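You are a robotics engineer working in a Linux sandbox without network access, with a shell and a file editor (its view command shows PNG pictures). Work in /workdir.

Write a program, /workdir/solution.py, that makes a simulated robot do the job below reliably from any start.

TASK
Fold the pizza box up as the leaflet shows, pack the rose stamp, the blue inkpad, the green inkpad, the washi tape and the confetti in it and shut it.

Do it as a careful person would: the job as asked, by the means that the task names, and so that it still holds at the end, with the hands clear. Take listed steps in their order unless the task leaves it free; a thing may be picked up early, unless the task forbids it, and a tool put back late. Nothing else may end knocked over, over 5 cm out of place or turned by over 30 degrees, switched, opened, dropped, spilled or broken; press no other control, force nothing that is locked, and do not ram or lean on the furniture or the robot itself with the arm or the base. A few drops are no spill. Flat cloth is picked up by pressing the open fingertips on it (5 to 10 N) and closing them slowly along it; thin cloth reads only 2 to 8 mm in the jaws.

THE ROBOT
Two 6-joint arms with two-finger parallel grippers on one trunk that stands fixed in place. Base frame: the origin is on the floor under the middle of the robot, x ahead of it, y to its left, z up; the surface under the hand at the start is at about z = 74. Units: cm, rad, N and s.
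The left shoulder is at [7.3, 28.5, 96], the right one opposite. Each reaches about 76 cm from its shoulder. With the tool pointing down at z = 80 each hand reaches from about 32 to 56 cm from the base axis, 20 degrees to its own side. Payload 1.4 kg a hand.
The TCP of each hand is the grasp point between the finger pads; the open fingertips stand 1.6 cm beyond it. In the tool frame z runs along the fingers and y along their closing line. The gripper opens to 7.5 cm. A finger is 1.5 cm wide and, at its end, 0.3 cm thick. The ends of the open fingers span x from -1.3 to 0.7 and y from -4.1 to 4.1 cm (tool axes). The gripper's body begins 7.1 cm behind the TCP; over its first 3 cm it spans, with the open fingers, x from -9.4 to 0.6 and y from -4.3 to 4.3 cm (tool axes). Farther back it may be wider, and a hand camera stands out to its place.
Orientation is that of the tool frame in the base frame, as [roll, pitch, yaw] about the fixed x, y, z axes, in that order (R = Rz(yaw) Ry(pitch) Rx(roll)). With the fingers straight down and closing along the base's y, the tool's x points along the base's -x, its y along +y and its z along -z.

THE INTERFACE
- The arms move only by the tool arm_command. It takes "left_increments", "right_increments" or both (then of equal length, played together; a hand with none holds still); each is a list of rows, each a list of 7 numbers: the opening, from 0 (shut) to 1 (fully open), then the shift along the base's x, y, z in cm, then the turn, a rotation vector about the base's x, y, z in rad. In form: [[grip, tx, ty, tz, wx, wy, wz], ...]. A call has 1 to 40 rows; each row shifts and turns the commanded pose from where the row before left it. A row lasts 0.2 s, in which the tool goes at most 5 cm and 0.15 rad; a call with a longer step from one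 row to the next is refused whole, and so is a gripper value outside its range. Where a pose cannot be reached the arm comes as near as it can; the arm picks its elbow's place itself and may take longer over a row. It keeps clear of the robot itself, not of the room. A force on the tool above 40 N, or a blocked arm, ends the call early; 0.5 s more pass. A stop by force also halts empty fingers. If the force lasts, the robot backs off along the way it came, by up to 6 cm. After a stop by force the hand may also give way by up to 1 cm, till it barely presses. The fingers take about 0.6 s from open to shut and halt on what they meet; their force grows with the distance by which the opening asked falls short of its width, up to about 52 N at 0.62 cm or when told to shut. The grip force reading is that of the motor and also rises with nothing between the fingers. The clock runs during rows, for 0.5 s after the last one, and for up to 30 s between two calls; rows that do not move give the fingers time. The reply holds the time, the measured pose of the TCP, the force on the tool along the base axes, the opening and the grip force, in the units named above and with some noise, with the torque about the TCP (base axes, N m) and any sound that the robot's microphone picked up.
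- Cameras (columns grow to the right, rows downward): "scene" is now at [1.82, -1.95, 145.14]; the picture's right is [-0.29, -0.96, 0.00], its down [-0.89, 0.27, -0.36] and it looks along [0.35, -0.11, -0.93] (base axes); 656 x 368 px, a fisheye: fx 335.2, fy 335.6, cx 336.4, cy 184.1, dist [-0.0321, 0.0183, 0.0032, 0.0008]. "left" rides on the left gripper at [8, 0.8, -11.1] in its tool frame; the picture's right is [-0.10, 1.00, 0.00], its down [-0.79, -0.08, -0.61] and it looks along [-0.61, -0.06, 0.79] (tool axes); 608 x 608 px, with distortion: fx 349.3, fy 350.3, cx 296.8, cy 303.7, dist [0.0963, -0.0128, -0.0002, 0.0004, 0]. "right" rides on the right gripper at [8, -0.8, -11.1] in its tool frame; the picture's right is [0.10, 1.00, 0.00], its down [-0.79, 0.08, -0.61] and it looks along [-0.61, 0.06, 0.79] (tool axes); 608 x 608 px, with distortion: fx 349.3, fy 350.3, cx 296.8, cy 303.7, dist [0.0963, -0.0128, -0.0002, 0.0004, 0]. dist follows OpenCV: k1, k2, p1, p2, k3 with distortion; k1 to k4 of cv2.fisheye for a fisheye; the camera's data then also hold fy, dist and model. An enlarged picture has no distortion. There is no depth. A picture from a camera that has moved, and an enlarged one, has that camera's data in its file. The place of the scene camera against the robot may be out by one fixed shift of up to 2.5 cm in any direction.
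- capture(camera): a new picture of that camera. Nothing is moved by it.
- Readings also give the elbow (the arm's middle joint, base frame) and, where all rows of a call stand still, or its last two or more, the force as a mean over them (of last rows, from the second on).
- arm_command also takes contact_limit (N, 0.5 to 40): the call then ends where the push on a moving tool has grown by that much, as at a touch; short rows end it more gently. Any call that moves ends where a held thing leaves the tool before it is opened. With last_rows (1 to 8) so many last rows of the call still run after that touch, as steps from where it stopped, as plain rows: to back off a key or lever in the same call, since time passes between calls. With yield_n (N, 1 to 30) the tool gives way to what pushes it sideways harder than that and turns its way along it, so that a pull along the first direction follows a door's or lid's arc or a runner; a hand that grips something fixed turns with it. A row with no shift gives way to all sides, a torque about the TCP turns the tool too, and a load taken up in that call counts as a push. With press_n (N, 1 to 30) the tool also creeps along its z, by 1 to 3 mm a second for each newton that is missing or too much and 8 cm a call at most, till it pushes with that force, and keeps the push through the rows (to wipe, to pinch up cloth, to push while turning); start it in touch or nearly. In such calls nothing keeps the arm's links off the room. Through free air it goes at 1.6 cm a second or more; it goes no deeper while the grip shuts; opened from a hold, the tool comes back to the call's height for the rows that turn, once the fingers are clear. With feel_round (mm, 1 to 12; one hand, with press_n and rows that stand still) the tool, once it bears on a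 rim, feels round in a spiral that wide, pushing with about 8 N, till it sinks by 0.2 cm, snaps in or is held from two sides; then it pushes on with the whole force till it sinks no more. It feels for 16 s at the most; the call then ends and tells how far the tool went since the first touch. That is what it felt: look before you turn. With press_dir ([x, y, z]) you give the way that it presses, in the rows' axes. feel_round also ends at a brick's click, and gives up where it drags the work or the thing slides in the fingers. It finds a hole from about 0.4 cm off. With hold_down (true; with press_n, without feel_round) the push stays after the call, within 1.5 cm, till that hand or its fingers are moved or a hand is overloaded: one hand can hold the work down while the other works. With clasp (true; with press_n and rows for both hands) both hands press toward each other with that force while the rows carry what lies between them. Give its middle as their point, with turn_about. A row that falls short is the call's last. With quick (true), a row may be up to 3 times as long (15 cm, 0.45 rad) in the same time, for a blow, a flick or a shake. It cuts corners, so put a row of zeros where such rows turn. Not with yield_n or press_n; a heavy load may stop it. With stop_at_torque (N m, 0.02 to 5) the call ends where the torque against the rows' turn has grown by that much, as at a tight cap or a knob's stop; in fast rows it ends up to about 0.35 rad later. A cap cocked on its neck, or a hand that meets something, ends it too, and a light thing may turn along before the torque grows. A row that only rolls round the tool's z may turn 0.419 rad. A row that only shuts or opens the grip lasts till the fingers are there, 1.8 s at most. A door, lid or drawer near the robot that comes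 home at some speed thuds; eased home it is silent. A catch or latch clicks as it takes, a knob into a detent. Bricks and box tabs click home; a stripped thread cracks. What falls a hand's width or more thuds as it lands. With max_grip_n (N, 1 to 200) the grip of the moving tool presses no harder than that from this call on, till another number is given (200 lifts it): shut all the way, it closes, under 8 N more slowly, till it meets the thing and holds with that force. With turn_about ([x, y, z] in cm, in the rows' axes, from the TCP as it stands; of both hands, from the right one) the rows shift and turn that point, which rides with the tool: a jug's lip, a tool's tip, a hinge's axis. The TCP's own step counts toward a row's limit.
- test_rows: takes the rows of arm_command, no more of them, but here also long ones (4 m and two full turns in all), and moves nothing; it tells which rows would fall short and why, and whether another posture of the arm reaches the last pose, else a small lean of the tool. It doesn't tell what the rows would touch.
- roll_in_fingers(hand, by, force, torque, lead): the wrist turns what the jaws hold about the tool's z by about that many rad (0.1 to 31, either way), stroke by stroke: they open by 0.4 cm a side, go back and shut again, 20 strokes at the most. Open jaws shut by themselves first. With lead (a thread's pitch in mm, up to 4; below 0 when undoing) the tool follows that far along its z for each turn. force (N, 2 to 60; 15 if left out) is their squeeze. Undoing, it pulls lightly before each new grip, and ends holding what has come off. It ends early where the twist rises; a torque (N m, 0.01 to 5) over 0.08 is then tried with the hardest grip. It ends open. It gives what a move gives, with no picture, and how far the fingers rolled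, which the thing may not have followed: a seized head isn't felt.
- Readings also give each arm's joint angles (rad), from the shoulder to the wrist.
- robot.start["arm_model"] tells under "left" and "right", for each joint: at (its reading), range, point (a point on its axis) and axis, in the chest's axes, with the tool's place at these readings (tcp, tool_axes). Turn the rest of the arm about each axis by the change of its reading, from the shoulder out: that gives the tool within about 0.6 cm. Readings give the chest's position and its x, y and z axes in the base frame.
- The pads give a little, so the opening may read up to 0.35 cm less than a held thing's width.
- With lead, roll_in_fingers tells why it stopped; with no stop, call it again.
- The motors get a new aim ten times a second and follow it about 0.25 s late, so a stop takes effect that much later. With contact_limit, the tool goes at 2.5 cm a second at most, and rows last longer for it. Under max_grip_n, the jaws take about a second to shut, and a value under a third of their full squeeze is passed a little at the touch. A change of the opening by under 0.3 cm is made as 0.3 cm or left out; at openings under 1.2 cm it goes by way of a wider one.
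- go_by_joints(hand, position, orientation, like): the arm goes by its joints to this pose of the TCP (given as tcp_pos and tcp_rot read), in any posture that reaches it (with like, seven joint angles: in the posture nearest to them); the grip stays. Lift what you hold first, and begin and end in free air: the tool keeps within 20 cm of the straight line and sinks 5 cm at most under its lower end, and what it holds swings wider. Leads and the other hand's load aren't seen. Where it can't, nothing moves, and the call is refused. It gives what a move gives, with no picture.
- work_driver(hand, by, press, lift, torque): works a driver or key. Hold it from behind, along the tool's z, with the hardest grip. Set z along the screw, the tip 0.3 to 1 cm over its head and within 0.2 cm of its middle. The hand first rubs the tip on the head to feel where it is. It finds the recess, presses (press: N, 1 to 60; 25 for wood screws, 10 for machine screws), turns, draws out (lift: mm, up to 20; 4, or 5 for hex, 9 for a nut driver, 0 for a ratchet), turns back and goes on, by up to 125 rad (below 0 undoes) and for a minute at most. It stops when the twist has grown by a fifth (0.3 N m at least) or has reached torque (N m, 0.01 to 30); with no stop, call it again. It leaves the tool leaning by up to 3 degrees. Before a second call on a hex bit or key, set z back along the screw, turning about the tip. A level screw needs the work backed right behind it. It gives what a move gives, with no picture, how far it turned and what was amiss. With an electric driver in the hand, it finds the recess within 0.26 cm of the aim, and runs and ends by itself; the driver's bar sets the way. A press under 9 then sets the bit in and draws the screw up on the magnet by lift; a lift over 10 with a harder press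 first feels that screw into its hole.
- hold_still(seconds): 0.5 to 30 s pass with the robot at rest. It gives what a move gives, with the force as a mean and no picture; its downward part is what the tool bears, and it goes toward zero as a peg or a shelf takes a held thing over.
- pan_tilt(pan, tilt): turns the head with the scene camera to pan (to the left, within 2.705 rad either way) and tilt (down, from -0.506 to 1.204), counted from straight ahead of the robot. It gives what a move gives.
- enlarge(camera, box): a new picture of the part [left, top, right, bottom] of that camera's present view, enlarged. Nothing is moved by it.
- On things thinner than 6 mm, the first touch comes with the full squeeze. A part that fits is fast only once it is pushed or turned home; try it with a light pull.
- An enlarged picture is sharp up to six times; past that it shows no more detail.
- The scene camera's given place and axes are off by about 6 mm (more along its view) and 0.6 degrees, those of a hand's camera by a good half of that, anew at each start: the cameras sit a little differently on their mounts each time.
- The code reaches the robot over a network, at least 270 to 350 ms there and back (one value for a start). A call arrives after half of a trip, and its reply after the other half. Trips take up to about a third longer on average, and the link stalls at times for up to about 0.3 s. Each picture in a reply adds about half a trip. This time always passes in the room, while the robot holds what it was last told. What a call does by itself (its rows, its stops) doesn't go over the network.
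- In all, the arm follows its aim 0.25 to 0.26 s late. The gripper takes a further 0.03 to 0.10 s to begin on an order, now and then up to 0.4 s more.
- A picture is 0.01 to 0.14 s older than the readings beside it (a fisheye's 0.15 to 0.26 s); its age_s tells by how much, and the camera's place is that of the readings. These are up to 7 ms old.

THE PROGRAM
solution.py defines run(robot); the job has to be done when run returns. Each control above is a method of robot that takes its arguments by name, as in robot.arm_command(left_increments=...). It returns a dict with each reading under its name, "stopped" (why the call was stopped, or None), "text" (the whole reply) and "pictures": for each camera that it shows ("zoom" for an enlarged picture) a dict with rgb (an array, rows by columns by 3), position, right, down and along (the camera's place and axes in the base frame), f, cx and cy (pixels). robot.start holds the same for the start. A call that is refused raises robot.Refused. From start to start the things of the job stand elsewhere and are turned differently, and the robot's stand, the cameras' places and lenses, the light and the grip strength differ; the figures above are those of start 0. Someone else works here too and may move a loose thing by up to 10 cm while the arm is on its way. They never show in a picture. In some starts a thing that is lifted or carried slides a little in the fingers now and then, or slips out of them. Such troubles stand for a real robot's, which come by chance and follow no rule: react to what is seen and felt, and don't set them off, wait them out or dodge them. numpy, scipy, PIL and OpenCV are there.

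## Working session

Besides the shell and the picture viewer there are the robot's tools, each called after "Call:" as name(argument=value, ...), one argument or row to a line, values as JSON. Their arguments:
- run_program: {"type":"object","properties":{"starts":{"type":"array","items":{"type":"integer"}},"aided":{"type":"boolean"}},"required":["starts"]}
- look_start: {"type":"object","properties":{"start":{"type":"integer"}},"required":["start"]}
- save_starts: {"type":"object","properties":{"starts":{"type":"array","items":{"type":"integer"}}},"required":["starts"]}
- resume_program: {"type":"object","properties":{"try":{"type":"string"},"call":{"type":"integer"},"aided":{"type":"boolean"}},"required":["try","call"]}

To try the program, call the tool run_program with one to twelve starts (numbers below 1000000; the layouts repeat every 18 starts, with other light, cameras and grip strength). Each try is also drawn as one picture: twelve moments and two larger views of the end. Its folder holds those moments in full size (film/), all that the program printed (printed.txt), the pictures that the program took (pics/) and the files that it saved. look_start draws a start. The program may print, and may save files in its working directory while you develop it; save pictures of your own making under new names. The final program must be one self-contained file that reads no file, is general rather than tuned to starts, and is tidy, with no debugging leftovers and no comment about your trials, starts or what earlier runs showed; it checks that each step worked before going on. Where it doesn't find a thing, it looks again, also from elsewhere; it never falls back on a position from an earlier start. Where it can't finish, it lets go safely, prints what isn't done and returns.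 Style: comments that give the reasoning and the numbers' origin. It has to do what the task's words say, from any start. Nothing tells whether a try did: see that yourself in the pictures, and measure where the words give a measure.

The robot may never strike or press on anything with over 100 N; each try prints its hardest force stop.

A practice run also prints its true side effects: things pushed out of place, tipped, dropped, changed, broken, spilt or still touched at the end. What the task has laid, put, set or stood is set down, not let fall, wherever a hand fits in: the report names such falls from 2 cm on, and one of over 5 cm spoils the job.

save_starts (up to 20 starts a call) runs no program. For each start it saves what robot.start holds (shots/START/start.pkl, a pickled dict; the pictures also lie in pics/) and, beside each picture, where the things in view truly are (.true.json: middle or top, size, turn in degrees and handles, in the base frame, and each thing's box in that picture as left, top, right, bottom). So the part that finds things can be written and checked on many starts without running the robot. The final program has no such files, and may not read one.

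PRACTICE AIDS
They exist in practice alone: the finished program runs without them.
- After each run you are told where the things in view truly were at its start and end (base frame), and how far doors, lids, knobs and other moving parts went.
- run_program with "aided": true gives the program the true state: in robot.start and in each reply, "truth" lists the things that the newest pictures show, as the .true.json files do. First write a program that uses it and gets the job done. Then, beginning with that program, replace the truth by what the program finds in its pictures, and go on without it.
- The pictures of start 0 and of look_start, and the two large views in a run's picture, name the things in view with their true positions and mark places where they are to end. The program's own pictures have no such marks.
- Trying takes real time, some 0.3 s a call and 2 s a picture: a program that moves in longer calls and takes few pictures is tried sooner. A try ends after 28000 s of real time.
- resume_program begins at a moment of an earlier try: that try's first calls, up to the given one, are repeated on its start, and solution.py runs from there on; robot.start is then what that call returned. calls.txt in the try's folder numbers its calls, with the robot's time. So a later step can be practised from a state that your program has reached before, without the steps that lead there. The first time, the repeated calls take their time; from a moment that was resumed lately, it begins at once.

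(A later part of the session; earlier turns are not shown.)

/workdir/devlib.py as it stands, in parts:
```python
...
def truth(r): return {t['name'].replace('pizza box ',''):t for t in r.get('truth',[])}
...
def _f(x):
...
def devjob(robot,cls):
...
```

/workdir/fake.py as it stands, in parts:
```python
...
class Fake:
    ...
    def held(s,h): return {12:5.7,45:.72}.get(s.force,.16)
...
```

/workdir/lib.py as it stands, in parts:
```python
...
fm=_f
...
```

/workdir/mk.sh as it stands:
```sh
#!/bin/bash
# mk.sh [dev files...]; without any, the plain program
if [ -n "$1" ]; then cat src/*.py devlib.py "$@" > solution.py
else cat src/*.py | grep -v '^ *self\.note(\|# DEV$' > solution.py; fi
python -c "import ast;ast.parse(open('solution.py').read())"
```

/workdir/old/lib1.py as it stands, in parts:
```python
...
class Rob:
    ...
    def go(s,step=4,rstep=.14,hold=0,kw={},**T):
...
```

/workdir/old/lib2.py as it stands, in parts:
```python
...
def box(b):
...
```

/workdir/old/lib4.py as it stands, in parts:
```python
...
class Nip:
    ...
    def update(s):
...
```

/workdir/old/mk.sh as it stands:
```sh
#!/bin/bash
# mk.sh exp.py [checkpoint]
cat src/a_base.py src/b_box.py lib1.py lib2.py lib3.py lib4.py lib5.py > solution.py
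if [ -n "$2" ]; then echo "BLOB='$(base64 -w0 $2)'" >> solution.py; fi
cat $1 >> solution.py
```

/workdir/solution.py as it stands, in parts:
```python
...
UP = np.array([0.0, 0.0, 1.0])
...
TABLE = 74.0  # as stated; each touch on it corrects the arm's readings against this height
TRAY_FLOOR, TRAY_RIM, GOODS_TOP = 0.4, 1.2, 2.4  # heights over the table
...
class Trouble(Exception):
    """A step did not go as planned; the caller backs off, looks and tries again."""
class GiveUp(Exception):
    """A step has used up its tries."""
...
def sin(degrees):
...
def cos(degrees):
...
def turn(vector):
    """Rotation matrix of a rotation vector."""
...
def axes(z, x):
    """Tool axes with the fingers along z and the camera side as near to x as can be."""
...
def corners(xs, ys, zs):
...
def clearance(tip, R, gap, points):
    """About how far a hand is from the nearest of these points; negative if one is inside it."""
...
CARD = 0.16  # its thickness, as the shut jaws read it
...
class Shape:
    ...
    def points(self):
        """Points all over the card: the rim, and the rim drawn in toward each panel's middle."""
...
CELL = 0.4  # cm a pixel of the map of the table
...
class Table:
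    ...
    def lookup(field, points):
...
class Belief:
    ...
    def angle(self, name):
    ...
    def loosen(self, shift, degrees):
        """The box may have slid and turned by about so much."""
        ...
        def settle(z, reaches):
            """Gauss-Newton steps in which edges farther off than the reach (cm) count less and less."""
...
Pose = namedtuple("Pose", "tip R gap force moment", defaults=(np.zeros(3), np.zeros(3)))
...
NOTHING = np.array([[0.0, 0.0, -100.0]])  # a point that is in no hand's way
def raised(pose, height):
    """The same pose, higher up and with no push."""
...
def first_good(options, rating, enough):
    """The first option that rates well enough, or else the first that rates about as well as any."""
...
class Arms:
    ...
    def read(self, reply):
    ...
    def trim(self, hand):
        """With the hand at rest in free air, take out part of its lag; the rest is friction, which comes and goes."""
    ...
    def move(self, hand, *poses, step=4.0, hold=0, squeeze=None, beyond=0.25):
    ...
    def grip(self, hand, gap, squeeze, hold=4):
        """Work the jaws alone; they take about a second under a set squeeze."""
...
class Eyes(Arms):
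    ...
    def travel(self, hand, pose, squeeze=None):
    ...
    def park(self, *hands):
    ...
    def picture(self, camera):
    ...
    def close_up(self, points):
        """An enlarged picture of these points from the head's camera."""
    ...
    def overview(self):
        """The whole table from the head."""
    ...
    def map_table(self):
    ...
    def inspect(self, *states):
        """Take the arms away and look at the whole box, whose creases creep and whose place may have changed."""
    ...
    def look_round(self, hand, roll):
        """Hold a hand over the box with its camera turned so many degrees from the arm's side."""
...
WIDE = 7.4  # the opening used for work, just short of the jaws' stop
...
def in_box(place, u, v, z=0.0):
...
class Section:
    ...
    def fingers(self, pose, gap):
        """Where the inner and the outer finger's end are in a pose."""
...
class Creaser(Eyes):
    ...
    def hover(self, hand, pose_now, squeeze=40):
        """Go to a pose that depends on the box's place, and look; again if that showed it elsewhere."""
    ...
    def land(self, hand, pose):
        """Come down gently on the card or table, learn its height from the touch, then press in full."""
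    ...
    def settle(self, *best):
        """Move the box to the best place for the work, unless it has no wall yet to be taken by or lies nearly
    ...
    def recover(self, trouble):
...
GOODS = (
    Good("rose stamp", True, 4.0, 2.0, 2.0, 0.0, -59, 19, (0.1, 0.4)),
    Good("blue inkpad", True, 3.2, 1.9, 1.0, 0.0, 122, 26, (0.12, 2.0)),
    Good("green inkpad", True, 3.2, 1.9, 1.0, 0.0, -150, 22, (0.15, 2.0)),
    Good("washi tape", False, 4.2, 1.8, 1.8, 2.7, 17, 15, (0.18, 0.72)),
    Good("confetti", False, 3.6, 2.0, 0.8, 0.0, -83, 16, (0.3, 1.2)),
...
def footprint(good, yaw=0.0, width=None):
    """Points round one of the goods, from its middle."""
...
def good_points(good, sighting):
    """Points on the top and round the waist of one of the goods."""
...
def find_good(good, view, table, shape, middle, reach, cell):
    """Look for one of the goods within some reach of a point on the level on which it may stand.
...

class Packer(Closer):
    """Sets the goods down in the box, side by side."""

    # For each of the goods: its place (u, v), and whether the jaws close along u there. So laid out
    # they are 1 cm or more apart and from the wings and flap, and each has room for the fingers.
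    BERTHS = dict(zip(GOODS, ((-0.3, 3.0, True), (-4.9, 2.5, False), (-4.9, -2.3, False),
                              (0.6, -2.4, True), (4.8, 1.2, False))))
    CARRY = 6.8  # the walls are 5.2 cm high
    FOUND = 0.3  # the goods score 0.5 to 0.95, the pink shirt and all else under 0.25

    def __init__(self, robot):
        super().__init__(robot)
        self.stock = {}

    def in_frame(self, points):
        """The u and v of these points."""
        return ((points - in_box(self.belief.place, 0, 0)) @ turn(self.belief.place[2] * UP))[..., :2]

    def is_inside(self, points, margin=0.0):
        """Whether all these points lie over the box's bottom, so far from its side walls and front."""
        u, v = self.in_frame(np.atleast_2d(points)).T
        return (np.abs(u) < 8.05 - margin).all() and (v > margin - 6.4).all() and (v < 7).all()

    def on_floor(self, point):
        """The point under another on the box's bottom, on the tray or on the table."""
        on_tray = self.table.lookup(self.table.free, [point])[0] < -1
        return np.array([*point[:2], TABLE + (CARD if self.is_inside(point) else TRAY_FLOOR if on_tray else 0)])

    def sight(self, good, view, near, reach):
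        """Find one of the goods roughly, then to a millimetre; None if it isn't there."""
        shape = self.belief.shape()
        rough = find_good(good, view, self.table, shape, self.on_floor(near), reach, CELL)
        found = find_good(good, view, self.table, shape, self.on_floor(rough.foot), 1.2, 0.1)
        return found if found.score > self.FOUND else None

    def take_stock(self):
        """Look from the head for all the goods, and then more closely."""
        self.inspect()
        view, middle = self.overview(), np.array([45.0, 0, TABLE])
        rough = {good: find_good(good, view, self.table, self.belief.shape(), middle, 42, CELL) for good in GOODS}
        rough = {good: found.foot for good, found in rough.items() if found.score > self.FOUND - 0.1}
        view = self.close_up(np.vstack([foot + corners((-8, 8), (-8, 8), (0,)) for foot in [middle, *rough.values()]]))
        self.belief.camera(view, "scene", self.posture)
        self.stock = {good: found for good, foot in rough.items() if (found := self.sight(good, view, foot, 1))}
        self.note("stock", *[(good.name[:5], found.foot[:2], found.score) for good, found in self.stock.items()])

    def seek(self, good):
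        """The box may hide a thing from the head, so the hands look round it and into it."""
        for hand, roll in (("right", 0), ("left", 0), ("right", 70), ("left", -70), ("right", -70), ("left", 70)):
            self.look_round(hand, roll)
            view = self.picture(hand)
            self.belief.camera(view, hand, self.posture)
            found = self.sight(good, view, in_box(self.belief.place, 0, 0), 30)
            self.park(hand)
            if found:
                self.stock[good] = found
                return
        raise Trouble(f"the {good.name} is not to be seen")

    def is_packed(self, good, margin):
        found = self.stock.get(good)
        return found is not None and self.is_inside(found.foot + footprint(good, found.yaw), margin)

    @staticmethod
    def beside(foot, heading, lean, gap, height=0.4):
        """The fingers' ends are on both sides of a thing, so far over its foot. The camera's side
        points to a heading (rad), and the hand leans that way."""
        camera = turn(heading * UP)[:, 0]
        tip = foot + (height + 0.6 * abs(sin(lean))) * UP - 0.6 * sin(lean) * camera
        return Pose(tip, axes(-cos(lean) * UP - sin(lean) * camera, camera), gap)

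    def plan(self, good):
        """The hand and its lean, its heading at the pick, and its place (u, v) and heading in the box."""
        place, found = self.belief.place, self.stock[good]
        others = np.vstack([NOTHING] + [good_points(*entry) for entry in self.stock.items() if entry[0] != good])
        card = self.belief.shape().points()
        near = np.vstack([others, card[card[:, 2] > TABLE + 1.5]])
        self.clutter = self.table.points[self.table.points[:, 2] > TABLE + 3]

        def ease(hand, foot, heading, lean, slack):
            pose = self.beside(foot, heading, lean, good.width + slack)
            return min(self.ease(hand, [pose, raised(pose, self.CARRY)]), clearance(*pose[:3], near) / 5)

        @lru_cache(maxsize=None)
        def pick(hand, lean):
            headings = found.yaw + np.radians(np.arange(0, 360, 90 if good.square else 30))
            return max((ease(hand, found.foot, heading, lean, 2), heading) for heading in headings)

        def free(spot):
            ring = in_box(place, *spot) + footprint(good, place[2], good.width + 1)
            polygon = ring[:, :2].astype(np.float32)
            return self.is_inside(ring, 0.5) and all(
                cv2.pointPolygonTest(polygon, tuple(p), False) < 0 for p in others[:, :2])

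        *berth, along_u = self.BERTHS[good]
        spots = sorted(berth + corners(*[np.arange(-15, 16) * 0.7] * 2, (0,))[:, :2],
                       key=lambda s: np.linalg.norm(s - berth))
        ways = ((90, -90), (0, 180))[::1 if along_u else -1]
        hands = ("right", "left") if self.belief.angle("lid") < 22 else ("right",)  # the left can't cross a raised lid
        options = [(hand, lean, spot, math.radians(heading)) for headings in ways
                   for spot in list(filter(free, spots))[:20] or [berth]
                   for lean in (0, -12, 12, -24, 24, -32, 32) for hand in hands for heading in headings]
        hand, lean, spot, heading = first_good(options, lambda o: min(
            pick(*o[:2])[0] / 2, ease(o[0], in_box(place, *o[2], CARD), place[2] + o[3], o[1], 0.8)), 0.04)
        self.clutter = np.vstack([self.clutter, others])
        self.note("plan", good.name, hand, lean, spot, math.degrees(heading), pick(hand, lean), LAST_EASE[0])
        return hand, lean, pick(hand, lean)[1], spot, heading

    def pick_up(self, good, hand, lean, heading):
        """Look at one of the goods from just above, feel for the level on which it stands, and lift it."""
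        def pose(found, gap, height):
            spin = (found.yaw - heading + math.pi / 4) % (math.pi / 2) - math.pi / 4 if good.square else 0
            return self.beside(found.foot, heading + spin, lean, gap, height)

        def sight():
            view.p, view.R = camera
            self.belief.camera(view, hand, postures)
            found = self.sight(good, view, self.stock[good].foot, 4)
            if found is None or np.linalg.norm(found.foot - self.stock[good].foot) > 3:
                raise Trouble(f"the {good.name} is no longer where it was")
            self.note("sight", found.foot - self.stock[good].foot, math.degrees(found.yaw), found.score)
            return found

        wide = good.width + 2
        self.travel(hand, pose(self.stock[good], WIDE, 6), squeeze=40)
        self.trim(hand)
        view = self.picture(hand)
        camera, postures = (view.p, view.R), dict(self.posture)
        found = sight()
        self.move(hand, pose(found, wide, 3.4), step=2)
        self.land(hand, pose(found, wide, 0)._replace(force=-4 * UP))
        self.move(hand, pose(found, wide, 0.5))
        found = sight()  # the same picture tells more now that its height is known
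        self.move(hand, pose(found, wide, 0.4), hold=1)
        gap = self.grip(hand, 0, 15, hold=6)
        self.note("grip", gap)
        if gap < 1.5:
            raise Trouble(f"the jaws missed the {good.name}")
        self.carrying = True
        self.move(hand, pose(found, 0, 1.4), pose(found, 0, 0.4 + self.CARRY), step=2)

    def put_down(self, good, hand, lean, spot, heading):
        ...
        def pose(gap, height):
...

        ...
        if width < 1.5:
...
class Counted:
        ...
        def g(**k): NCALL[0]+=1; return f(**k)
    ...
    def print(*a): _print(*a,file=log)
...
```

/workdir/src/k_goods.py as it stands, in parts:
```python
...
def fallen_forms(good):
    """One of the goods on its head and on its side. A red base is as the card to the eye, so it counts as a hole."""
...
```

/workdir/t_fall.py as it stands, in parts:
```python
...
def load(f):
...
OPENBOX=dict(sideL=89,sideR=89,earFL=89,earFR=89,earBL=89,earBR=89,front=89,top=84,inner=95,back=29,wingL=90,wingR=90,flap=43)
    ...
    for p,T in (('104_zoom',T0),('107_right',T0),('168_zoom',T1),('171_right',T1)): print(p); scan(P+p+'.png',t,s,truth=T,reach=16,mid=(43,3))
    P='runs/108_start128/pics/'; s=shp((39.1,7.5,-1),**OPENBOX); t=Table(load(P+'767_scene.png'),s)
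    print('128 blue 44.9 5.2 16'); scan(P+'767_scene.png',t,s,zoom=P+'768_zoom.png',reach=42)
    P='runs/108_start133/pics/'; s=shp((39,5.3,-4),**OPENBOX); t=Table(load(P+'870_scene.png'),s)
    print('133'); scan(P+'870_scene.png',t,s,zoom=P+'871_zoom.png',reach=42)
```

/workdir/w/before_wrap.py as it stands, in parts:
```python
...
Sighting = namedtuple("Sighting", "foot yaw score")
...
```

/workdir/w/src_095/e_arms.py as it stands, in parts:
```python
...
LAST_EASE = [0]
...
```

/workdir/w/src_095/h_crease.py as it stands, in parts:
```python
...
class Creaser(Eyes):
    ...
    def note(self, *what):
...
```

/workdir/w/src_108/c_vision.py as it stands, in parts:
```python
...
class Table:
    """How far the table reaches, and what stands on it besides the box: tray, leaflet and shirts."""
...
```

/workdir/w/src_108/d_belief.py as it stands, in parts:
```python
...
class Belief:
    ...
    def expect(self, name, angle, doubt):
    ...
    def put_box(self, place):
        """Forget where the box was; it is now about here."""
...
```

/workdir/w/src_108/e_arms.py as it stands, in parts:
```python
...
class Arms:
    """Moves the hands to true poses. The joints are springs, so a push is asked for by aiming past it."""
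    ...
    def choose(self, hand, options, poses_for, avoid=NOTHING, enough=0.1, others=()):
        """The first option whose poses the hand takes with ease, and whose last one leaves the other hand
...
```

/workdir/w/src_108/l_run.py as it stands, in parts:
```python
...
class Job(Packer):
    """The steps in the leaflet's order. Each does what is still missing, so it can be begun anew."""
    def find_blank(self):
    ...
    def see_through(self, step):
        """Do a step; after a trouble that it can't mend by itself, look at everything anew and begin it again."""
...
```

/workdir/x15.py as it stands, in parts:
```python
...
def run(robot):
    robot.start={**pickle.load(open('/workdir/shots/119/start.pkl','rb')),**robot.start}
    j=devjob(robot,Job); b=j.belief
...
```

```bash
cd /workdir && grep -h "stock" runs/09*/log.txt runs/10*/log.txt 2>/dev/null | grep -o "\] 0\.[0-9]*\]" | tr -d '] ' | python -c "
import sys,numpy as np
a=np.array([float(x) for x in sys.stdin]); print(len(a),np.percentile(a,[0,.5,1,2,5,10,25,50]))"
python - <<'E'
s=open('/workdir/src/k_goods.py').read()
s=s[:s.index('class Packer')]+'''class Packer(Closer):
    """Sets the goods down in the box, side by side."""

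    # For each of the goods: its place (u, v), and whether the jaws close along u there. So laid out
    # they are 1 cm or more apart and from the wings and flap, and each has room for the fingers.
    BERTHS = dict(zip(GOODS, ((-0.3, 3.0, True), (-4.9, 2.5, False), (-4.9, -2.3, False),
                              (0.6, -2.4, True), (4.8, 1.2, False))))
    LEANS = (0, -12, 12, -24, 24, -32, 32)
    CARRY = 6.8  # the walls are 5.2 cm high
    UPRIGHT, FOUND = 0.5, 0.3  # the goods score 0.5 to 0.95, the pink shirt and all else under 0.25

    def __init__(self, robot):
        super().__init__(robot)
        self.stock = {}  # how the goods were last seen to lie
        self.last_at = {}  # and where each was last, seen or in the hand

    def in_frame(self, points):
        """The u and v of these points."""
        return ((points - in_box(self.belief.place, 0, 0)) @ turn(self.belief.place[2] * UP))[..., :2]

    def is_inside(self, points, margin=0.0):
        """Whether all these points lie over the box's bottom, so far from its side walls and front."""
        u, v = self.in_frame(np.atleast_2d(points)).T
        return (np.abs(u) < 8.05 - margin).all() and (v > margin - 6.4).all() and (v < 7).all()

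    def on_floor(self, point):
        """The point under another on the box's bottom, on the tray or on the table."""
        on_tray = self.table.lookup(self.table.free, [point])[0] < -1
        return np.array([*point[:2], TABLE + (CARD if self.is_inside(point) else TRAY_FLOOR if on_tray else 0)])

    def sight(self, form, view, near, reach):
        """Find one of the goods roughly, then to a millimetre; None if it isn't there.
        The fallen forms are less telling, so they are not looked for where other goods are."""
        shape = self.belief.shape()
        taken = np.vstack([NOTHING] + [found.foot for good, found in self.stock.items()
                                       if form.fallen and good.name != form.name])
        rough = find_good(form, view, self.table, shape, self.on_floor(near), reach, CELL, taken)
        found = find_good(form, view, self.table, shape, self.on_floor(rough.foot), 1.2, 0.1, taken)
        return found if found.score > self.FOUND else None

    def is_upright(self, good):
        return good in self.stock and self.stock[good].score > self.UPRIGHT and not self.stock[good].form.fallen

    def sight_fallen(self, good, view):
        """See whether one of the goods has tumbled, near where it last was. From a slant an upright thing
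        fits those forms too, by up to a fifth better than its own, so their scores count for that much less."""
        found = [self.sight(form, view, self.last_at[good], 14) for form in fallen_forms(good)]
        found = [sighting._replace(score=0.8 * sighting.score) for sighting in filter(None, found)]
        best = max(filter(None, [self.stock.get(good), *found]), key=lambda sighting: sighting.score, default=None)
        if best and best.score > self.FOUND:
            self.stock[good] = best

    def look_at(self, points, margin):
        """A close picture from the head of these points and so many cm round them."""
        square = corners((-margin, margin), (-margin, margin), (0,))
        view = self.close_up(np.vstack([self.on_floor(point) + square for point in points]))
        self.belief.camera(view, "scene", self.posture)
        return view

    def take_stock(self):
        """Look from the head for all the goods, and then more closely."""
        self.inspect()
        view, shape, middle = self.overview(), self.belief.shape(), np.array([45.0, 0, TABLE])
        rough = {good: find_good(good, view, self.table, shape, middle, 42, CELL, NOTHING) for good in GOODS}
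        rough = {good: found.foot for good, found in rough.items() if found.score > self.FOUND - 0.1}
        view, before = self.look_at([middle, *rough.values()], 8), self.stock
        self.stock = {good: found for good, foot in rough.items() if (found := self.sight(good, view, foot, 1))}
        for good in self.last_at:
            if not self.is_upright(good):
                self.sight_fallen(good, self.look_at([self.last_at[good]], 15))

        # One that is gone from view just where another has come to lie is under that one.
        seen = [found.foot for found in self.stock.values()]
        for good, found in before.items():
            if any(np.linalg.norm(found.foot - foot) < 3 for foot in seen) and self.is_inside(found.foot):
                self.stock.setdefault(good, found)
        self.last_at.update({good: found.foot for good, found in self.stock.items()})
        self.note("stock", *[(g.name[:5], f.foot[:2], f.score, f.form.fallen * f.form.height) for g, f in self.stock.items()])

    def seek(self, good):
        """The box may hide a thing from the head, so the hands look round it and into it."""
        for hand, roll in (("right", 0), ("left", 0), ("right", 70), ("left", -70), ("right", -70), ("left", 70)):
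            self.look_round(hand, roll)
            view = self.picture(hand)
            self.belief.camera(view, hand, self.posture)
            if found := self.sight(good, view, in_box(self.belief.place, 0, 0), 30):
                self.stock[good] = found
            if good in self.last_at and not self.is_upright(good):
                self.sight_fallen(good, view)
            self.park(hand)
            if good in self.stock:
                return
        raise Trouble(f"the {good.name} is not to be seen")

    def is_packed(self, good, margin):
        found = self.stock.get(good)
        return found is not None and self.is_inside(found.foot + footprint(found.form, found.yaw), margin)

    @staticmethod
    def beside(foot, heading, lean, gap, height=0.4):
        """The fingers' ends are on both sides of a thing, so far over its foot. The camera's side
        points to a heading (rad), and the hand leans that way."""
        camera = turn(heading * UP)[:, 0]
        tip = foot + (height + 0.6 * abs(sin(lean))) * UP - 0.6 * sin(lean) * camera
        return Pose(tip, axes(-cos(lean) * UP - sin(lean) * camera, camera), gap)

    def spots_for(self, good, others):
        """The best places (u, v) for one of the goods, each with its cost: how far it is from the
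        thing's berth, and ten times what it lacks of half a cm to these points on the others."""
        place, berth, spots = self.belief.place, self.BERTHS[good][:2], []
        for spot in berth + corners(*[np.arange(-15, 16) * 0.7] * 2, (0,))[:, :2]:
            ring = in_box(place, *spot) + footprint(good, place[2], 1)
            if self.is_inside(ring, 0.5):
                polygon = ring[:, :2].astype(np.float32)
                lack = max(0, *(cv2.pointPolygonTest(polygon, tuple(point), True) for point in others[:, :2]))
                spots.append((np.linalg.norm(spot - berth) + 10 * lack, tuple(spot)))
        return sorted(spots)[:20]

    def plan(self, good):
        """The hand, its lean and heading at the pick, and its lean, place (u, v) and heading in the box.

        To reach far out the hand has to lean, which the walls leave little room for. So it may straighten
        on the way by up to 24 degrees; the thing is then set on one edge and rocks flat by under 1 cm."""
        place, found = self.belief.place, self.stock[good]
        others = np.vstack([NOTHING] + [good_points(entry) for key, entry in self.stock.items() if key != good])
        card = self.belief.shape().points()
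        near = np.vstack([others, card[card[:, 2] > TABLE + 1.5]])
        self.clutter = self.table.points[self.table.points[:, 2] > TABLE + 3]

        def ease(hand, foot, heading, lean, slack):
            pose = self.beside(foot, heading, lean, good.width + slack)
            return min(self.ease(hand, [pose, raised(pose, self.CARRY)]), clearance(*pose[:3], near) / 5)

        @lru_cache(maxsize=None)
        def pick(hand, lean):
            headings = found.yaw + np.radians(np.arange(0, 360, 90 if found.form.square else 30))
            return max((ease(hand, found.foot, heading, lean, 2), heading) for heading in headings)

        @lru_cache(maxsize=None)
        def put(hand, lean, spot, heading):
            return ease(hand, in_box(place, *spot, CARD), place[2] + heading, lean, 0.8)

        # The other way of the jaws counts as 1 cm off the berth, and so do 20 degrees of straightening.
        ways = ((90, -90), (0, 180))[::1 if self.BERTHS[good][2] else -1]
        hands = ("right", "left") if self.belief.angle("lid") < 22 else ("right",)  # the left can't cross a raised lid
        leans = [(a, b) for a in self.LEANS for b in self.LEANS if a * b >= 0 and 0 <= abs(a) - abs(b) <= 24]
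        options = [(cost + way + abs(lean - later) / 20, hand, lean, later, spot, math.radians(heading))
                   for cost, spot in self.spots_for(good, others) for way, headings in enumerate(ways)
                   for lean, later in leans for hand in hands for heading in headings]
        _, hand, lean, *berth = first_good(sorted(options, key=lambda option: option[0]),
                                           lambda o: min(pick(*o[1:3])[0] / 2, put(o[1], *o[3:])), 0.04)
        self.clutter = np.vstack([self.clutter, others])
        self.note("plan", good.name, hand, lean, berth, pick(hand, lean), LAST_EASE[0])
        return hand, lean, pick(hand, lean)[1], *berth

    def take_hold(self, good, hand, lean, heading):
        """Look at one of the goods from just above, feel for the level on which it stands, and grip it.
        Returns the hand's pose there as a function of its gap and height."""
        def pose(gap, height):
            spin = (found.yaw - heading + math.pi / 4) % (math.pi / 2) - math.pi / 4 if found.form.square else 0
            return self.beside(found.foot, heading + spin, lean, gap, height)

        def sight():
            view.p, view.R = camera
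            self.belief.camera(view, hand, postures)
            seen = self.sight(self.stock[good].form, view, self.stock[good].foot, 4)
            if seen is None or np.linalg.norm(seen.foot - self.stock[good].foot) > 3:
                raise Trouble(f"the {good.name} is no longer where it was")
            self.note("sight", seen.foot - self.stock[good].foot, math.degrees(seen.yaw), seen.score)
            return seen

        found, wide = self.stock[good], good.width + 2
        self.travel(hand, pose(WIDE, 6), squeeze=40)
        self.trim(hand)
        view = self.picture(hand)
        camera, postures = (view.p, view.R), dict(self.posture)
        found = sight()
        self.move(hand, pose(wide, found.form.height + 1.4), step=2)
        self.land(hand, pose(wide, 0)._replace(force=-4 * UP))
        self.move(hand, pose(wide, 0.5))
        found = sight()  # the same picture tells more now that its height is known
        self.move(hand, pose(wide, 0.4), hold=1)
        if self.grip(hand, 0, 15, hold=6) < 1.4:
            raise Trouble(f"the jaws missed the {good.name}")
        self.note("grip", self.posture[hand].gap)
        return pose

    def set_down(self, hand, pose):
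        """Lower what the hand holds till it is borne, and only then let go. On another of the goods
        it would still fit under the lid; if it is stopped higher up, it is on a wall."""
        width = self.posture[hand].gap
        if width < 1.4:
            raise Trouble(f"the {hand} hand has lost its load")
        self.move(hand, pose(0, 1.6), step=1.5)
        self.move(hand, pose(0, 0.4)._replace(force=-2 * UP), step=0.4, hold=1)
        off = self.pose(hand).tip[2] - pose(0, 0.4).tip[2]
        self.note("down", self.pose(hand).tip - pose(0, 0.4).tip, width)
        if off > 2.6:
            raise Trouble(f"the {hand} hand's load has come down on a wall")
        self.carrying = False
        self.move(hand, pose(0, 0.3 + off))
        self.move(hand, pose(width + 0.9, 0.3 + off), hold=4)
        self.move(hand, pose(width + 0.9, 0.4 + self.CARRY), step=2)
        self.belief.loosen(0.3, 1)

    def bring_in(self, good):
        """Carry one of the goods over the walls. After a trouble on the way it goes back, if it is still held."""
        def berth(gap, height):
            place = self.belief.place
            low_edge = good.width / 2 * abs(sin(lean - later))
            return self.beside(in_box(place, *spot, CARD), place[2] + turned, later, gap, height + low_edge)

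        hand, lean, heading, later, spot, turned = self.plan(good)
        origin = self.take_hold(good, hand, lean, heading)
        self.carrying = True
        del self.stock[good]
        try:
            self.move(hand, origin(0, 1.4), origin(0, 0.4 + self.CARRY), step=2)
            self.hover(hand, lambda: berth(0, 0.4 + self.CARRY), squeeze=15)
            self.set_down(hand, berth)
        except Trouble:
            if self.carrying and self.grip(hand, 0, 15) > 1.4:
                self.travel(hand, origin(0, 0.4 + self.CARRY), squeeze=15)
                self.set_down(hand, origin)
            raise
        finally:
            self.carrying, self.last_at[good] = False, self.pose(hand).tip

    def pack(self):
        """Pack the goods in their order, looking each time at where they all are."""
        self.map_table()
        tries = dict.fromkeys(GOODS, 0)
        while True:
            self.take_stock()
            # One that lies in the way of a wing or the flap is moved, but that isn't worth many tries.
            good = next((good for good in GOODS if not self.is_packed(good, 0.5 if tries[good] < 3 else -0.5)), None)
            if good is None:
                self.clutter = self.table.points
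                return
            tries[good] += 1
            if tries[good] > 8:
                raise GiveUp(f"the {good.name} can't be packed")
            try:
                self.settle(*self.NEAR_GOODS)
                if good not in self.stock:
                    self.seek(good)
                self.bring_in(good)
            except Trouble as trouble:
                self.recover(trouble)
'''
open('/workdir/src/k_goods.py','w').write(s)
E
./mk.sh && python unused.py | grep -v spacing; awk 'length>120' solution.py; grep -n "def settle" -A28 src/*.py
```

```text
395 [0.55   0.6197 0.68   0.7088 0.72   0.74   0.77   0.81  ]
DEV 0
note( 0
LAST 0
trial 0
earlier 0
truth 0
src/d_belief.py:180:        def settle(z, reaches):
src/d_belief.py-181-            """Gauss-Newton steps in which edges farther off than the reach (cm) count less and less."""
src/d_belief.py-182-            for reach in reaches:
src/d_belief.py-183-                m = overlay(z)
src/d_belief.py-184-                # Neighbouring points share their errors, so each counts as if good to 2 mm only.
src/d_belief.py-185-                w = m.weight / (1 + (m.offset**2 + m.unlike**2) / reach**2) ** 2 / max(0.2, reach) ** 2
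src/d_belief.py-186-                told = m.slopes.T @ (w[:, None] * m.slopes)
src/d_belief.py-187-                z = z + np.linalg.solve(told + prior, m.slopes.T @ (w * m.offset) - prior @ z)
src/d_belief.py-188-            m = overlay(z)
src/d_belief.py-189-            weight, found = shared_weights(m), np.exp(-(m.offset**2 + m.unlike**2) / 0.17**2)
src/d_belief.py-190-            return weight @ (found - 0.35) - z @ prior @ z / 2, z, told, weight @ found, weight.sum()
src/d_belief.py-191-
src/d_belief.py-192-        def best_of(fits):
src/d_belief.py-193-            return max(fits, key=lambda fit: fit[0])
src/d_belief.py-194-
src/d_belief.py-195-        coarse, fine = (1.5, 1.0, 0.7, 0.5, 0.35), (0.3, 0.2, 0.15, 0.12)
src/d_belief.py-196-        zero = np.zeros(len(prior))
src/d_belief.py-197-        best = best_of([settle(zero, coarse + fine), settle(zero, (0.5,) + fine)])
src/d_belief.py-198-        variances, ways = np.linalg.eigh(S[:3, :3])
src/d_belief.py-199-        if variances[-1] > 4 and best[3] < 0.75 * best[4]:
src/d_belief.py-200-            # The box may lie beyond the reach, as at a hand's first look; so it is tried at many places.
src/d_belief.py-201-            shifts = corners((0,), *[(-1.4, -0.7, 0, 0.7, 1.4)] * 2) / np.sqrt(variances) @ ways.T @ S[:3]
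src/d_belief.py-202-            other = best_of([settle(np.r_[shift, zero[6:]], coarse) for shift in shifts])
src/d_belief.py-203-            best = best_of([best, settle(other[1], fine)])
src/d_belief.py-204-        for k in np.argsort(-self.doubt)[:np.sum(self.doubt > 4.5)]:
src/d_belief.py-205-            # A crease that may be far from its expected angle is tried at many, 8 degrees apart.
src/d_belief.py-206-            count = int(2.5 * self.doubt[k] / 8)
src/d_belief.py-207-            starts = np.tile(best[1], (2 * count + 1, 1))
src/d_belief.py-208-            starts[:, 6 + k] = 8 * np.arange(-count, count + 1)
--
src/h_crease.py:91:    def settle(self, *best):
src/h_crease.py-92-        """Move the box to the best place for the work, unless it has no wall yet to be taken by or lies nearly
src/h_crease.py-93-        as well already: within 6 cm sideways, or half of that once the robot has cut a move short."""
src/h_crease.py-94-        belief = self.belief
src/h_crease.py-95-        places = corners(np.arange(35, 44, 0.5), np.arange(7, 33, 0.75), np.arange(-0.2, 0.15, 0.04))
src/h_crease.py-96-        for _ in range(2):
src/h_crease.py-97-            misfit = self.misfit(np.vstack([belief.place, places]), best or (40, 15))
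src/h_crease.py-98-            goal = places[misfit[1:].argmin()]
src/h_crease.py-99-            walls = [name for name in self.sides_by_reach(min(belief.place[0], goal[0])) if belief.angle(name) >= 18]
src/h_crease.py-100-            there = (np.abs(goal - belief.place) < (0.7, 0.7, 0.05)).all()
src/h_crease.py-101-            if not walls or there or misfit[0] < misfit.min() + (1 if self.shy else 4):
src/h_crease.py-102-                return
src/h_crease.py-103-            self.note("settle", belief.place, misfit[0], goal, misfit.min())
src/h_crease.py-104-            self.carry(walls[0], goal)
src/h_crease.py-105-            self.inspect()
src/h_crease.py-106-
src/h_crease.py-107-    @staticmethod
src/h_crease.py-108-    def sides_by_reach(x):
src/h_crease.py-109-        """The two side walls of a box this far ahead, the handier one first."""
src/h_crease.py-110-        return ("sideL", "sideR") if x > 38 else ("sideR", "sideL")
src/h_crease.py-111-
src/h_crease.py-112-    @staticmethod
src/h_crease.py-113-    def styles(*extras):
src/h_crease.py-114-        """Ways to hold the hand at a crease, the plainest first; extras are tried at each of them."""
src/h_crease.py-115-        return [(side, lean, 0.0, *extra) for extra in extras or [()]
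src/h_crease.py-116-                for lean in (0, 12, -12, 24, -24) for side in (1, -1)]
src/h_crease.py-117-
src/h_crease.py-118-    def lift(self, name):
src/h_crease.py-119-        """Raise a flat panel's edge a little. One finger pins the card at the crease, the other
```

```bash
cd /workdir && cat > x17.py <<'E'
VERBOSE=False
class Test(Job):
    def __init__(s,rb):
        super().__init__(rb); s.n=dict.fromkeys(GOODS,0); s.rng=np.random.default_rng(int(abs(rb.start['left_tcp_pos'][1])*100)); s.fail=False; s.k=0
    def hover(s,*a,**k):
        super().hover(*a,**k)
        if s.fail: s.fail=False; raise Trouble('test: put back')
    def take_stock(s):
        super().take_stock(); s.look_at([np.array([45,-5,74.])],24); T=truth(s.reply)
        for g in GOODS:
            t=T.get(g.name); f=s.stock.get(g)
            if t and (t['tilt']>20 or f is None or f.form.fallen): print('    ',g.name,'truth',t['centre'],t['yaw'],'tilt',t['tilt'],'seen',None if f is None else (_f(f.foot),round(math.degrees(f.yaw)),round(f.score,2),f.form.fallen,f.form.height))
    def plan(s,good):
        hand,lean,heading,later,spot,turned=super().plan(good)
        return hand,lean,heading,later,spot,turned
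    def bring_in(s,good):
        s.n[good]+=1; i=GOODS.index(good)
        if s.n[good]>(2 if i in (0,2) else 1):
            if i==3 and s.n[good]==2: s.fail=True
            return super().bring_in(good)
        found=s.stock[good]; s.clutter=s.table.points[s.table.points[:,2]>TABLE+3]
        others=np.vstack([NOTHING]+[good_points(e) for k,e in s.stock.items() if k!=good])
        opts=[(h,l) for l in (-45,45,-35,35,-25,25) for h in found.yaw+np.radians([0,90,180,270])]
        if found.form.fallen and found.form.depth!=found.form.width: opts=[o for k,o in enumerate(opts) if k%2==1]
        h,l=s.choose('right',opts,lambda o:[s.beside(found.foot,*o,good.width+2),s.beside(found.foot,*o,6.5,7)],others,enough=0.03)
        origin=s.take_hold(good,'right',l,h); del s.stock[good]
        s.move('right',origin(0,8),step=2)
        for _ in range(200):
            spot=np.array([s.rng.uniform(34,48),s.rng.uniform(-22,s.belief.place[1]-12),TABLE+.3])
            if np.linalg.norm(others-spot,axis=1).min()>6.5: break
        opts=[(h2,l-np.sign(l)*t) for t in (115,105,95,85,75) for h2 in np.radians(np.arange(0,360,30))]
        h2,l2=s.choose('right',opts,lambda o:[s.beside(spot,*o,0,4),s.beside(spot,*o,0,10)],others,enough=0.02); print('flip',good.name,l,l2,spot)
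        s.travel('right',s.beside(spot,h2,l2,0,10),squeeze=15); s.move('right',s.beside(spot,h2,l2,0,4)); s.grip('right',7,40); s.last_at[good]=s.pose('right').tip; s.move('right',s.beside(spot,h2,l2,7,10))
@guarded
def run(robot):
    j=devjob(robot,Test)
    j.find_blank(); j.see_through(j.pack); print('END')
E
./mk.sh x17.py
cat > t_plan.py <<'E'
from t_fall import *
import pickle
class RB:
    start=pickle.load(open('shots/119/start.pkl','rb')); Refused=Exception
Arms.note=lambda s,*w: print(' '.join(fm(x) for x in w))
for run,place,pics in (('108_start133',(39,5.3,-4),('625_scene','626_zoom')),('108_start128',(39.1,7.5,-1),('568_scene','569_zoom'))):
    P=f'runs/{run}/pics/'; j=Job(RB()); b=j.belief; b.put_box((place[0],place[1],math.radians(place[2])))
    for k,a in OPENBOX.items(): b.expect(k,a,1)
    j.table=Table(load(P+pics[0]+'.png'),b.shape()); v=load(P+pics[1]+'.png')
    j.stock={g:j.sight(g,v,np.array([52,-14,74.]),14) for g in GOODS}
    for g in GOODS:
        t=time.time(); hand,lean,heading,later,spot,turned=j.plan(g); print('   ',round(time.time()-t,1),'s')
        j.stock[g]=Sighting(g,in_box(b.place,*spot,CARD),b.place[2],1)
E
python t_plan.py
```

```text
plan rose stamp right 12 [12 [-0.3 3] -1.57] [0.22 4.19] 0.11
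    0.2 s
plan blue inkpad right 24 [12 [-4.9 2.5] 3.14] [0.11 4.08] 0.05
    0.2 s
plan green inkpad right 12 [12 [-4.9 -2.3] 3.14] [0.36 2.62] 0.06
    0.2 s
plan washi tape right 0 [0 [0.6 -2.4] -1.57] [0.4 2.09] 0.13
    0.1 s
plan confetti right 12 [12 [4.8 1.2] 3.14] [0.58 4.71] 0.09
    0.2 s
plan rose stamp right 12 [12 [-0.3 3] -1.57] [0.26 4.82] 0.13
    0.2 s
plan blue inkpad right 24 [12 [-4.9 2.5] 3.14] [0.47 3.09] 0.09
    0.2 s
plan green inkpad right -24 [-12 [-4.9 -2.3] 3.14] [0.09 1.62] 0.05
    0.3 s
plan washi tape right 0 [0 [0.6 -2.4] -1.57] [0.4 2.09] 0.13
    0.1 s
plan confetti right 24 [24 [4.8 1.2] 3.14] [0.73 4.71] 0.22
    0.3 s
```

```bash
cd /workdir && python - <<'E'
s=open('x17.py').read()
s=s.replace("class Test(Job):\n","class Test(Job):\n    LEANS=(24,-24,12,-12,0)\n").replace("        return hand,lean,heading,later,spot,turned\n","        return hand,lean,heading,0,spot,turned\n")
open('x17.py','w').write(s)
E
./mk.sh x17.py
```

```text
(no output)
```

Call:
run_program(
  starts=[126,137,124],
  aided=true,
)

```text
start 126: the program ran to its end; ended at 777 s after 430 calls; force stops 0; side effects: none; picture: runs/111_start126/film.png
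truly, at the start (base frame, cm): pizza box middle [31.7, 3.2, 74.1], turned -16.0 degrees; rose stamp middle [39.5, -20.6, 75.4], turned -85.0 degrees; pizza box inside top [31.8, 3.3, 74.2], turned -16.0 degrees; blue inkpad middle [46.7, -20.4, 75.3], turned -94.0 degrees; green inkpad middle [46.7, -27.6, 75.3], turned -86.0 degrees; washi tape middle [39.5, -27.7, 75.3], turned -90.0 degrees; confetti middle [32.3, -24.0, 75.4], turned -90.0 degrees; pizza box front wall middle [29.0, -6.1, 74.1], turned to -0.0 degrees (shut 90.0, open 0.0); pizza box wall top middle [28.2, -8.8, 74.1], turned to -0.0 degrees (shut 90.0, open 0.0); pizza box left front ear middle [18.8, -3.1, 74.1], turned to -0.0 degrees (shut 90.0, open 0.0); pizza box left side middle [21.4, 6.2, 74.1], turned to -0.0 degrees (shut 90.0, open 0.0); pizza box inner wall middle [27.5, -11.5, 74.1], turned to -0.0 degrees (shut 90.0, open 0.0); gift goods tray middle [39.5, -24.0, 74.6], turned -90.0 degrees; pizza box right front ear middle [39.3, -9.1, 74.1], turned to -0.0 degrees (shut 90.0, open 0.0); pizza box right side middle [42.0, 0.2, 74.1], turned to -0.0 degrees (shut 90.0, open 0.0); pizza box back wall middle [34.4, 12.4, 74.1], turned to -0.0 degrees (shut 90.0, open 0.0)
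truly, at the end (base frame, cm): pizza box middle [30.3, 2.0, 74.1], turned -19.0 degrees; rose stamp middle [31.0, 3.8, 75.2], turned -121.0 degrees; pizza box inside top [30.4, 2.1, 74.2], turned -19.0 degrees; blue inkpad middle [26.7, 6.2, 75.8], turned 118.0 degrees; green inkpad middle [27.3, 0.9, 75.2], turned -109.0 degrees; washi tape middle [32.4, -0.2, 76.4], turned -110.0 degrees; confetti middle [36.5, 3.3, 75.2], turned 176.0 degrees; folded cream t-shirt middle [51.2, -55.5, 77.1], turned -89.0 degrees; folded cream t-shirt middle [51.5, -55.1, 75.0], turned -91.0 degrees; pizza box left lid wing middle [27.3, 23.2, 74.1], turned to 0.0 degrees (shut 90.0, open 0.0); pizza box lid flap middle [39.2, 28.1, 74.1], turned to 0.0 degrees (shut 90.0, open 0.0); gift goods tray middle [41.5, -25.5, 74.6], turned -84.0 degrees; pizza box lid middle [36.4, 19.8, 74.1], turned to -0.0 degrees (shut 90.0, open 0.0); pizza box left back ear middle [23.3, 14.5, 74.1], turned to 0.0 degrees (shut 90.0, open 0.0); pizza box inner wall middle [25.4, -12.6, 74.1], turned to 0.1 degrees (shut 90.0, open 0.0)
truly, parts that move: pizza box front wall turns from 90 (shut) to 0 (open) degrees: -0 at the start, -0.1 to 0.1 on the way, 0 at the end; pizza box wall top turns from 90 (shut) to 0 (open) degrees: -0 at the start, -0.1 to 0.3 on the way, 0.3 at the end; pizza box left front ear turns from 90 (shut) to 0 (open) degrees: -0 at the start, -0 to 0.1 on the way, 0.1 at the end; pizza box left side turns from 90 (shut) to 0 (open) degrees: -0 at the start, -0 to 0.1 on the way, 0 at the end; pizza box inner wall turns from 90 (shut) to 0 (open) degrees: -0 at the start, -0 to 0.2 on the way, 0.1 at the end; pizza box right front ear turns from 90 (shut) to 0 (open)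 degrees: -0 at the start, -0.1 to 0.1 on the way, 0 at the end; pizza box right side turns from 90 (shut) to 0 (open) degrees: -0 at the start, -0 to -0 on the way, 0 at the end; pizza box back wall turns from 90 (shut) to 0 (open) degrees: -0 at the start, -0 to -0 on the way, 0 at the end

start 137: the program ran to its end; ended at 247 s after 134 calls; force stops 0; side effects: none; picture: runs/111_start137/film.png
truly, at the start (base frame, cm): pizza box middle [33.0, 9.3, 74.1], turned -5.0 degrees; rose stamp middle [34.0, -28.1, 75.4], turned 88.0 degrees; pizza box inside top [33.0, 9.4, 74.2], turned -5.0 degrees; blue inkpad middle [26.8, -27.4, 75.3], turned 79.0 degrees; green inkpad middle [27.7, -20.3, 75.3], turned 86.0 degrees; washi tape middle [34.9, -21.1, 75.3], turned 83.0 degrees; confetti middle [41.6, -25.7, 75.4], turned 83.0 degrees; pizza box front wall middle [32.1, -0.4, 74.1], turned to -0.0 degrees (shut 90.0, open 0.0); pizza box wall top middle [31.8, -3.2, 74.1], turned to -0.0 degrees (shut 90.0, open 0.0); pizza box left front ear middle [21.4, 0.6, 74.1], turned to -0.0 degrees (shut 90.0, open 0.0); pizza box inner wall middle [31.5, -6.0, 74.1], turned to -0.0 degrees (shut 90.0, open 0.0); pizza box left side middle [22.3, 10.3, 74.1], turned to -0.0 degrees (shut 90.0, open 0.0); pizza box right front ear middle [42.7, -1.4, 74.1], turned to -0.0 degrees (shut 90.0, open 0.0); pizza box right side middle [43.6, 8.2, 74.1], turned to -0.0 degrees (shut 90.0, open 0.0); pizza box back wall middle [33.9, 18.9, 74.1], turned to -0.0 degrees (shut 90.0, open 0.0); pizza box left back ear middle [23.2, 19.8, 74.1], turned to 0.0 degrees (shut 90.0, open 0.0)
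truly, at the end (base frame, cm): pizza box middle [33.0, 9.3, 74.1], turned -5.0 degrees; rose stamp middle [37.8, -7.6, 76.3], turned -90.0 degrees; pizza box inside top [33.0, 9.4, 74.3], turned -5.0 degrees; blue inkpad middle [25.9, -28.4, 75.3], turned 80.0 degrees; green inkpad middle [26.8, -21.3, 75.3], turned 87.0 degrees; washi tape middle [33.9, -22.0, 75.3], turned 83.0 degrees; confetti middle [40.6, -26.5, 75.4], turned 84.0 degrees; pizza box lid flap middle [35.6, 36.8, 74.1], turned to -0.0 degrees (shut 90.0, open 0.0); pizza box left lid wing middle [25.1, 29.3, 74.1], turned to -0.0 degrees (shut 90.0, open 0.0); folded cream t-shirt middle [51.2, -50.5, 77.1], turned -89.0 degrees; gift goods tray middle [33.4, -25.8, 74.6], turned 84.0 degrees; pizza box lid middle [34.8, 28.0, 74.1], turned to 0.0 degrees (shut 90.0, open 0.0); folded cream t-shirt middle [51.5, -50.1, 75.0], turned -91.0 degrees; pizza box left back ear middle [23.2, 19.8, 74.1], turned to 0.0 degrees (shut 90.0, open 0.0); pizza box right lid wing middle [44.4, 27.4, 74.1], turned to 0.0 degrees (shut 90.0, open 0.0); pizza box back wall middle [33.9, 18.9, 74.1], turned to 0.0 degrees (shut 90.0, open 0.0)
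truly, parts that move: pizza box front wall turns from 90 (shut) to 0 (open) degrees: -0 at the start, -0 to 0.1 on the way, -0 at the end; pizza box wall top turns from 90 (shut) to 0 (open) degrees: -0 at the start, -0.1 to -0 on the way, -0.1 at the end; pizza box left front ear turns from 90 (shut) to 0 (open) degrees: -0 at the start, -0 to -0 on the way, 0 at the end; pizza box inner wall turns from 90 (shut) to 0 (open) degrees: -0 at the start, -0 to 0.1 on the way, 0 at the end; pizza box left side turns from 90 (shut) to 0 (open) degrees: -0 at the start, -0 to -0 on the way, 0 at the end; pizza box right front ear turns from 90 (shut) to 0 (open) degrees: -0 at the start, -0 to -0 on the way, 0 at the end; pizza box right side turns from 90 (shut) to 0 (open) degrees: -0 at the start, -0 to 0.1 on the way, 0.1 at the end; pizza box back wall turns from 90 (shut) to 0 (open) degrees: -0 at the start, -0 to -0 on the way, 0 at the end

start 124: the program ran to its end; ended at 553 s after 216 calls; force stops 0; side effects: kit tray was pushed out of place; picture: runs/111_start124/film.png
truly, at the start (base frame, cm): pizza box middle [42.8, 14.5, 74.1], turned 0.0 degrees; rose stamp middle [49.5, -10.6, 75.4], turned -85.0 degrees; pizza box inside top [42.8, 14.6, 74.2], turned 0.0 degrees; blue inkpad middle [56.7, -10.4, 75.3], turned -94.0 degrees; green inkpad middle [56.7, -17.6, 75.3], turned -86.0 degrees; washi tape middle [49.5, -17.7, 75.3], turned -90.0 degrees; confetti middle [42.3, -14.0, 75.4], turned -90.0 degrees; pizza box left front ear middle [32.2, 4.8, 74.1], turned to -0.0 degrees (shut 90.0, open 0.0); pizza box left side middle [32.1, 14.5, 74.1], turned to -0.0 degrees (shut 90.0, open 0.0); pizza box front wall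 middle [42.8, 4.8, 74.1], turned to -0.0 degrees (shut 90.0, open 0.0); pizza box wall top middle [42.8, 2.0, 74.1], turned to -0.0 degrees (shut 90.0, open 0.0); pizza box left back ear middle [32.2, 24.1, 74.1], turned to 0.0 degrees (shut 90.0, open 0.0); pizza box inner wall middle [42.8, -0.8, 74.1], turned to -0.0 degrees (shut 90.0, open 0.0); gift goods tray middle [49.5, -14.0, 74.6], turned -90.0 degrees; pizza box back wall middle [42.8, 24.1, 74.1], turned to -0.0 degrees (shut 90.0, open 0.0); pizza box right front ear middle [53.5, 4.8, 74.1], turned to -0.0 degrees (shut 90.0, open 0.0)
truly, at the end (base frame, cm): pizza box middle [42.8, 16.1, 74.1], turned 1.0 degrees; rose stamp middle [41.9, 19.5, 75.2], turned 1.0 degrees; pizza box inside top [42.8, 16.3, 74.3], turned 1.0 degrees; blue inkpad middle [63.5, 10.1, 75.4], turned -89.0 degrees; green inkpad middle [63.1, 6.9, 75.4], turned -89.0 degrees; washi tape middle [55.9, 7.4, 75.5], turned -90.0 degrees; confetti middle [49.8, 6.9, 75.8], turned -69.0 degrees; pizza box left lid wing middle [32.9, 35.1, 74.1], turned to 0.0 degrees (shut 90.0, open 0.0); pizza box lid flap middle [42.4, 43.7, 74.1], turned to -0.0 degrees (shut 90.0, open 0.0); pizza box lid middle [42.6, 35.0, 74.1], turned to 0.0 degrees (shut 90.0, open 0.0); pizza box left back ear middle [32.0, 25.5, 74.1], turned to 0.1 degrees (shut 90.0, open 0.0); pizza box back wall middle [42.7, 25.8, 74.1], turned to -0.0 degrees (shut 90.0, open 0.0); pizza box right lid wing middle [52.2, 35.4, 74.1], turned to 0.0 degrees (shut 90.0, open 0.0); pizza box left side middle [32.1, 16.0, 74.1], turned to 0.0 degrees (shut 90.0, open 0.0); folded cream t-shirt middle [61.2, -45.5, 77.1], turned -89.0 degrees
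truly, parts that move: pizza box left front ear turns from 90 (shut) to 0 (open) degrees: -0 at the start, -0 to -0 on the way, 0 at the end; pizza box left side turns from 90 (shut) to 0 (open) degrees: -0 at the start, -0 to -0 on the way, 0 at the end; pizza box front wall turns from 90 (shut) to 0 (open) degrees: -0 at the start, -0 to -0 on the way, 0 at the end; pizza box wall top turns from 90 (shut) to 0 (open) degrees: -0 at the start, -0 to -0 on the way, -0 at the end; pizza box left back ear turns from 90 (shut) to 0 (open) degrees: 0 at the start, 0 to 0.1 on the way, 0.1 at the end; pizza box inner wall turns from 90 (shut) to 0 (open) degrees: -0 at the start, -0 to -0 on the way, 0 at the end; pizza box back wall turns from 90 (shut) to 0 (open) degrees: -0 at the start, -0 to -0 on the way, -0 at the end; pizza box right front ear turns from 90 (shut) to 0 (open) degrees: -0 at the start, -0 to -0 on the way, 0 at the end
```

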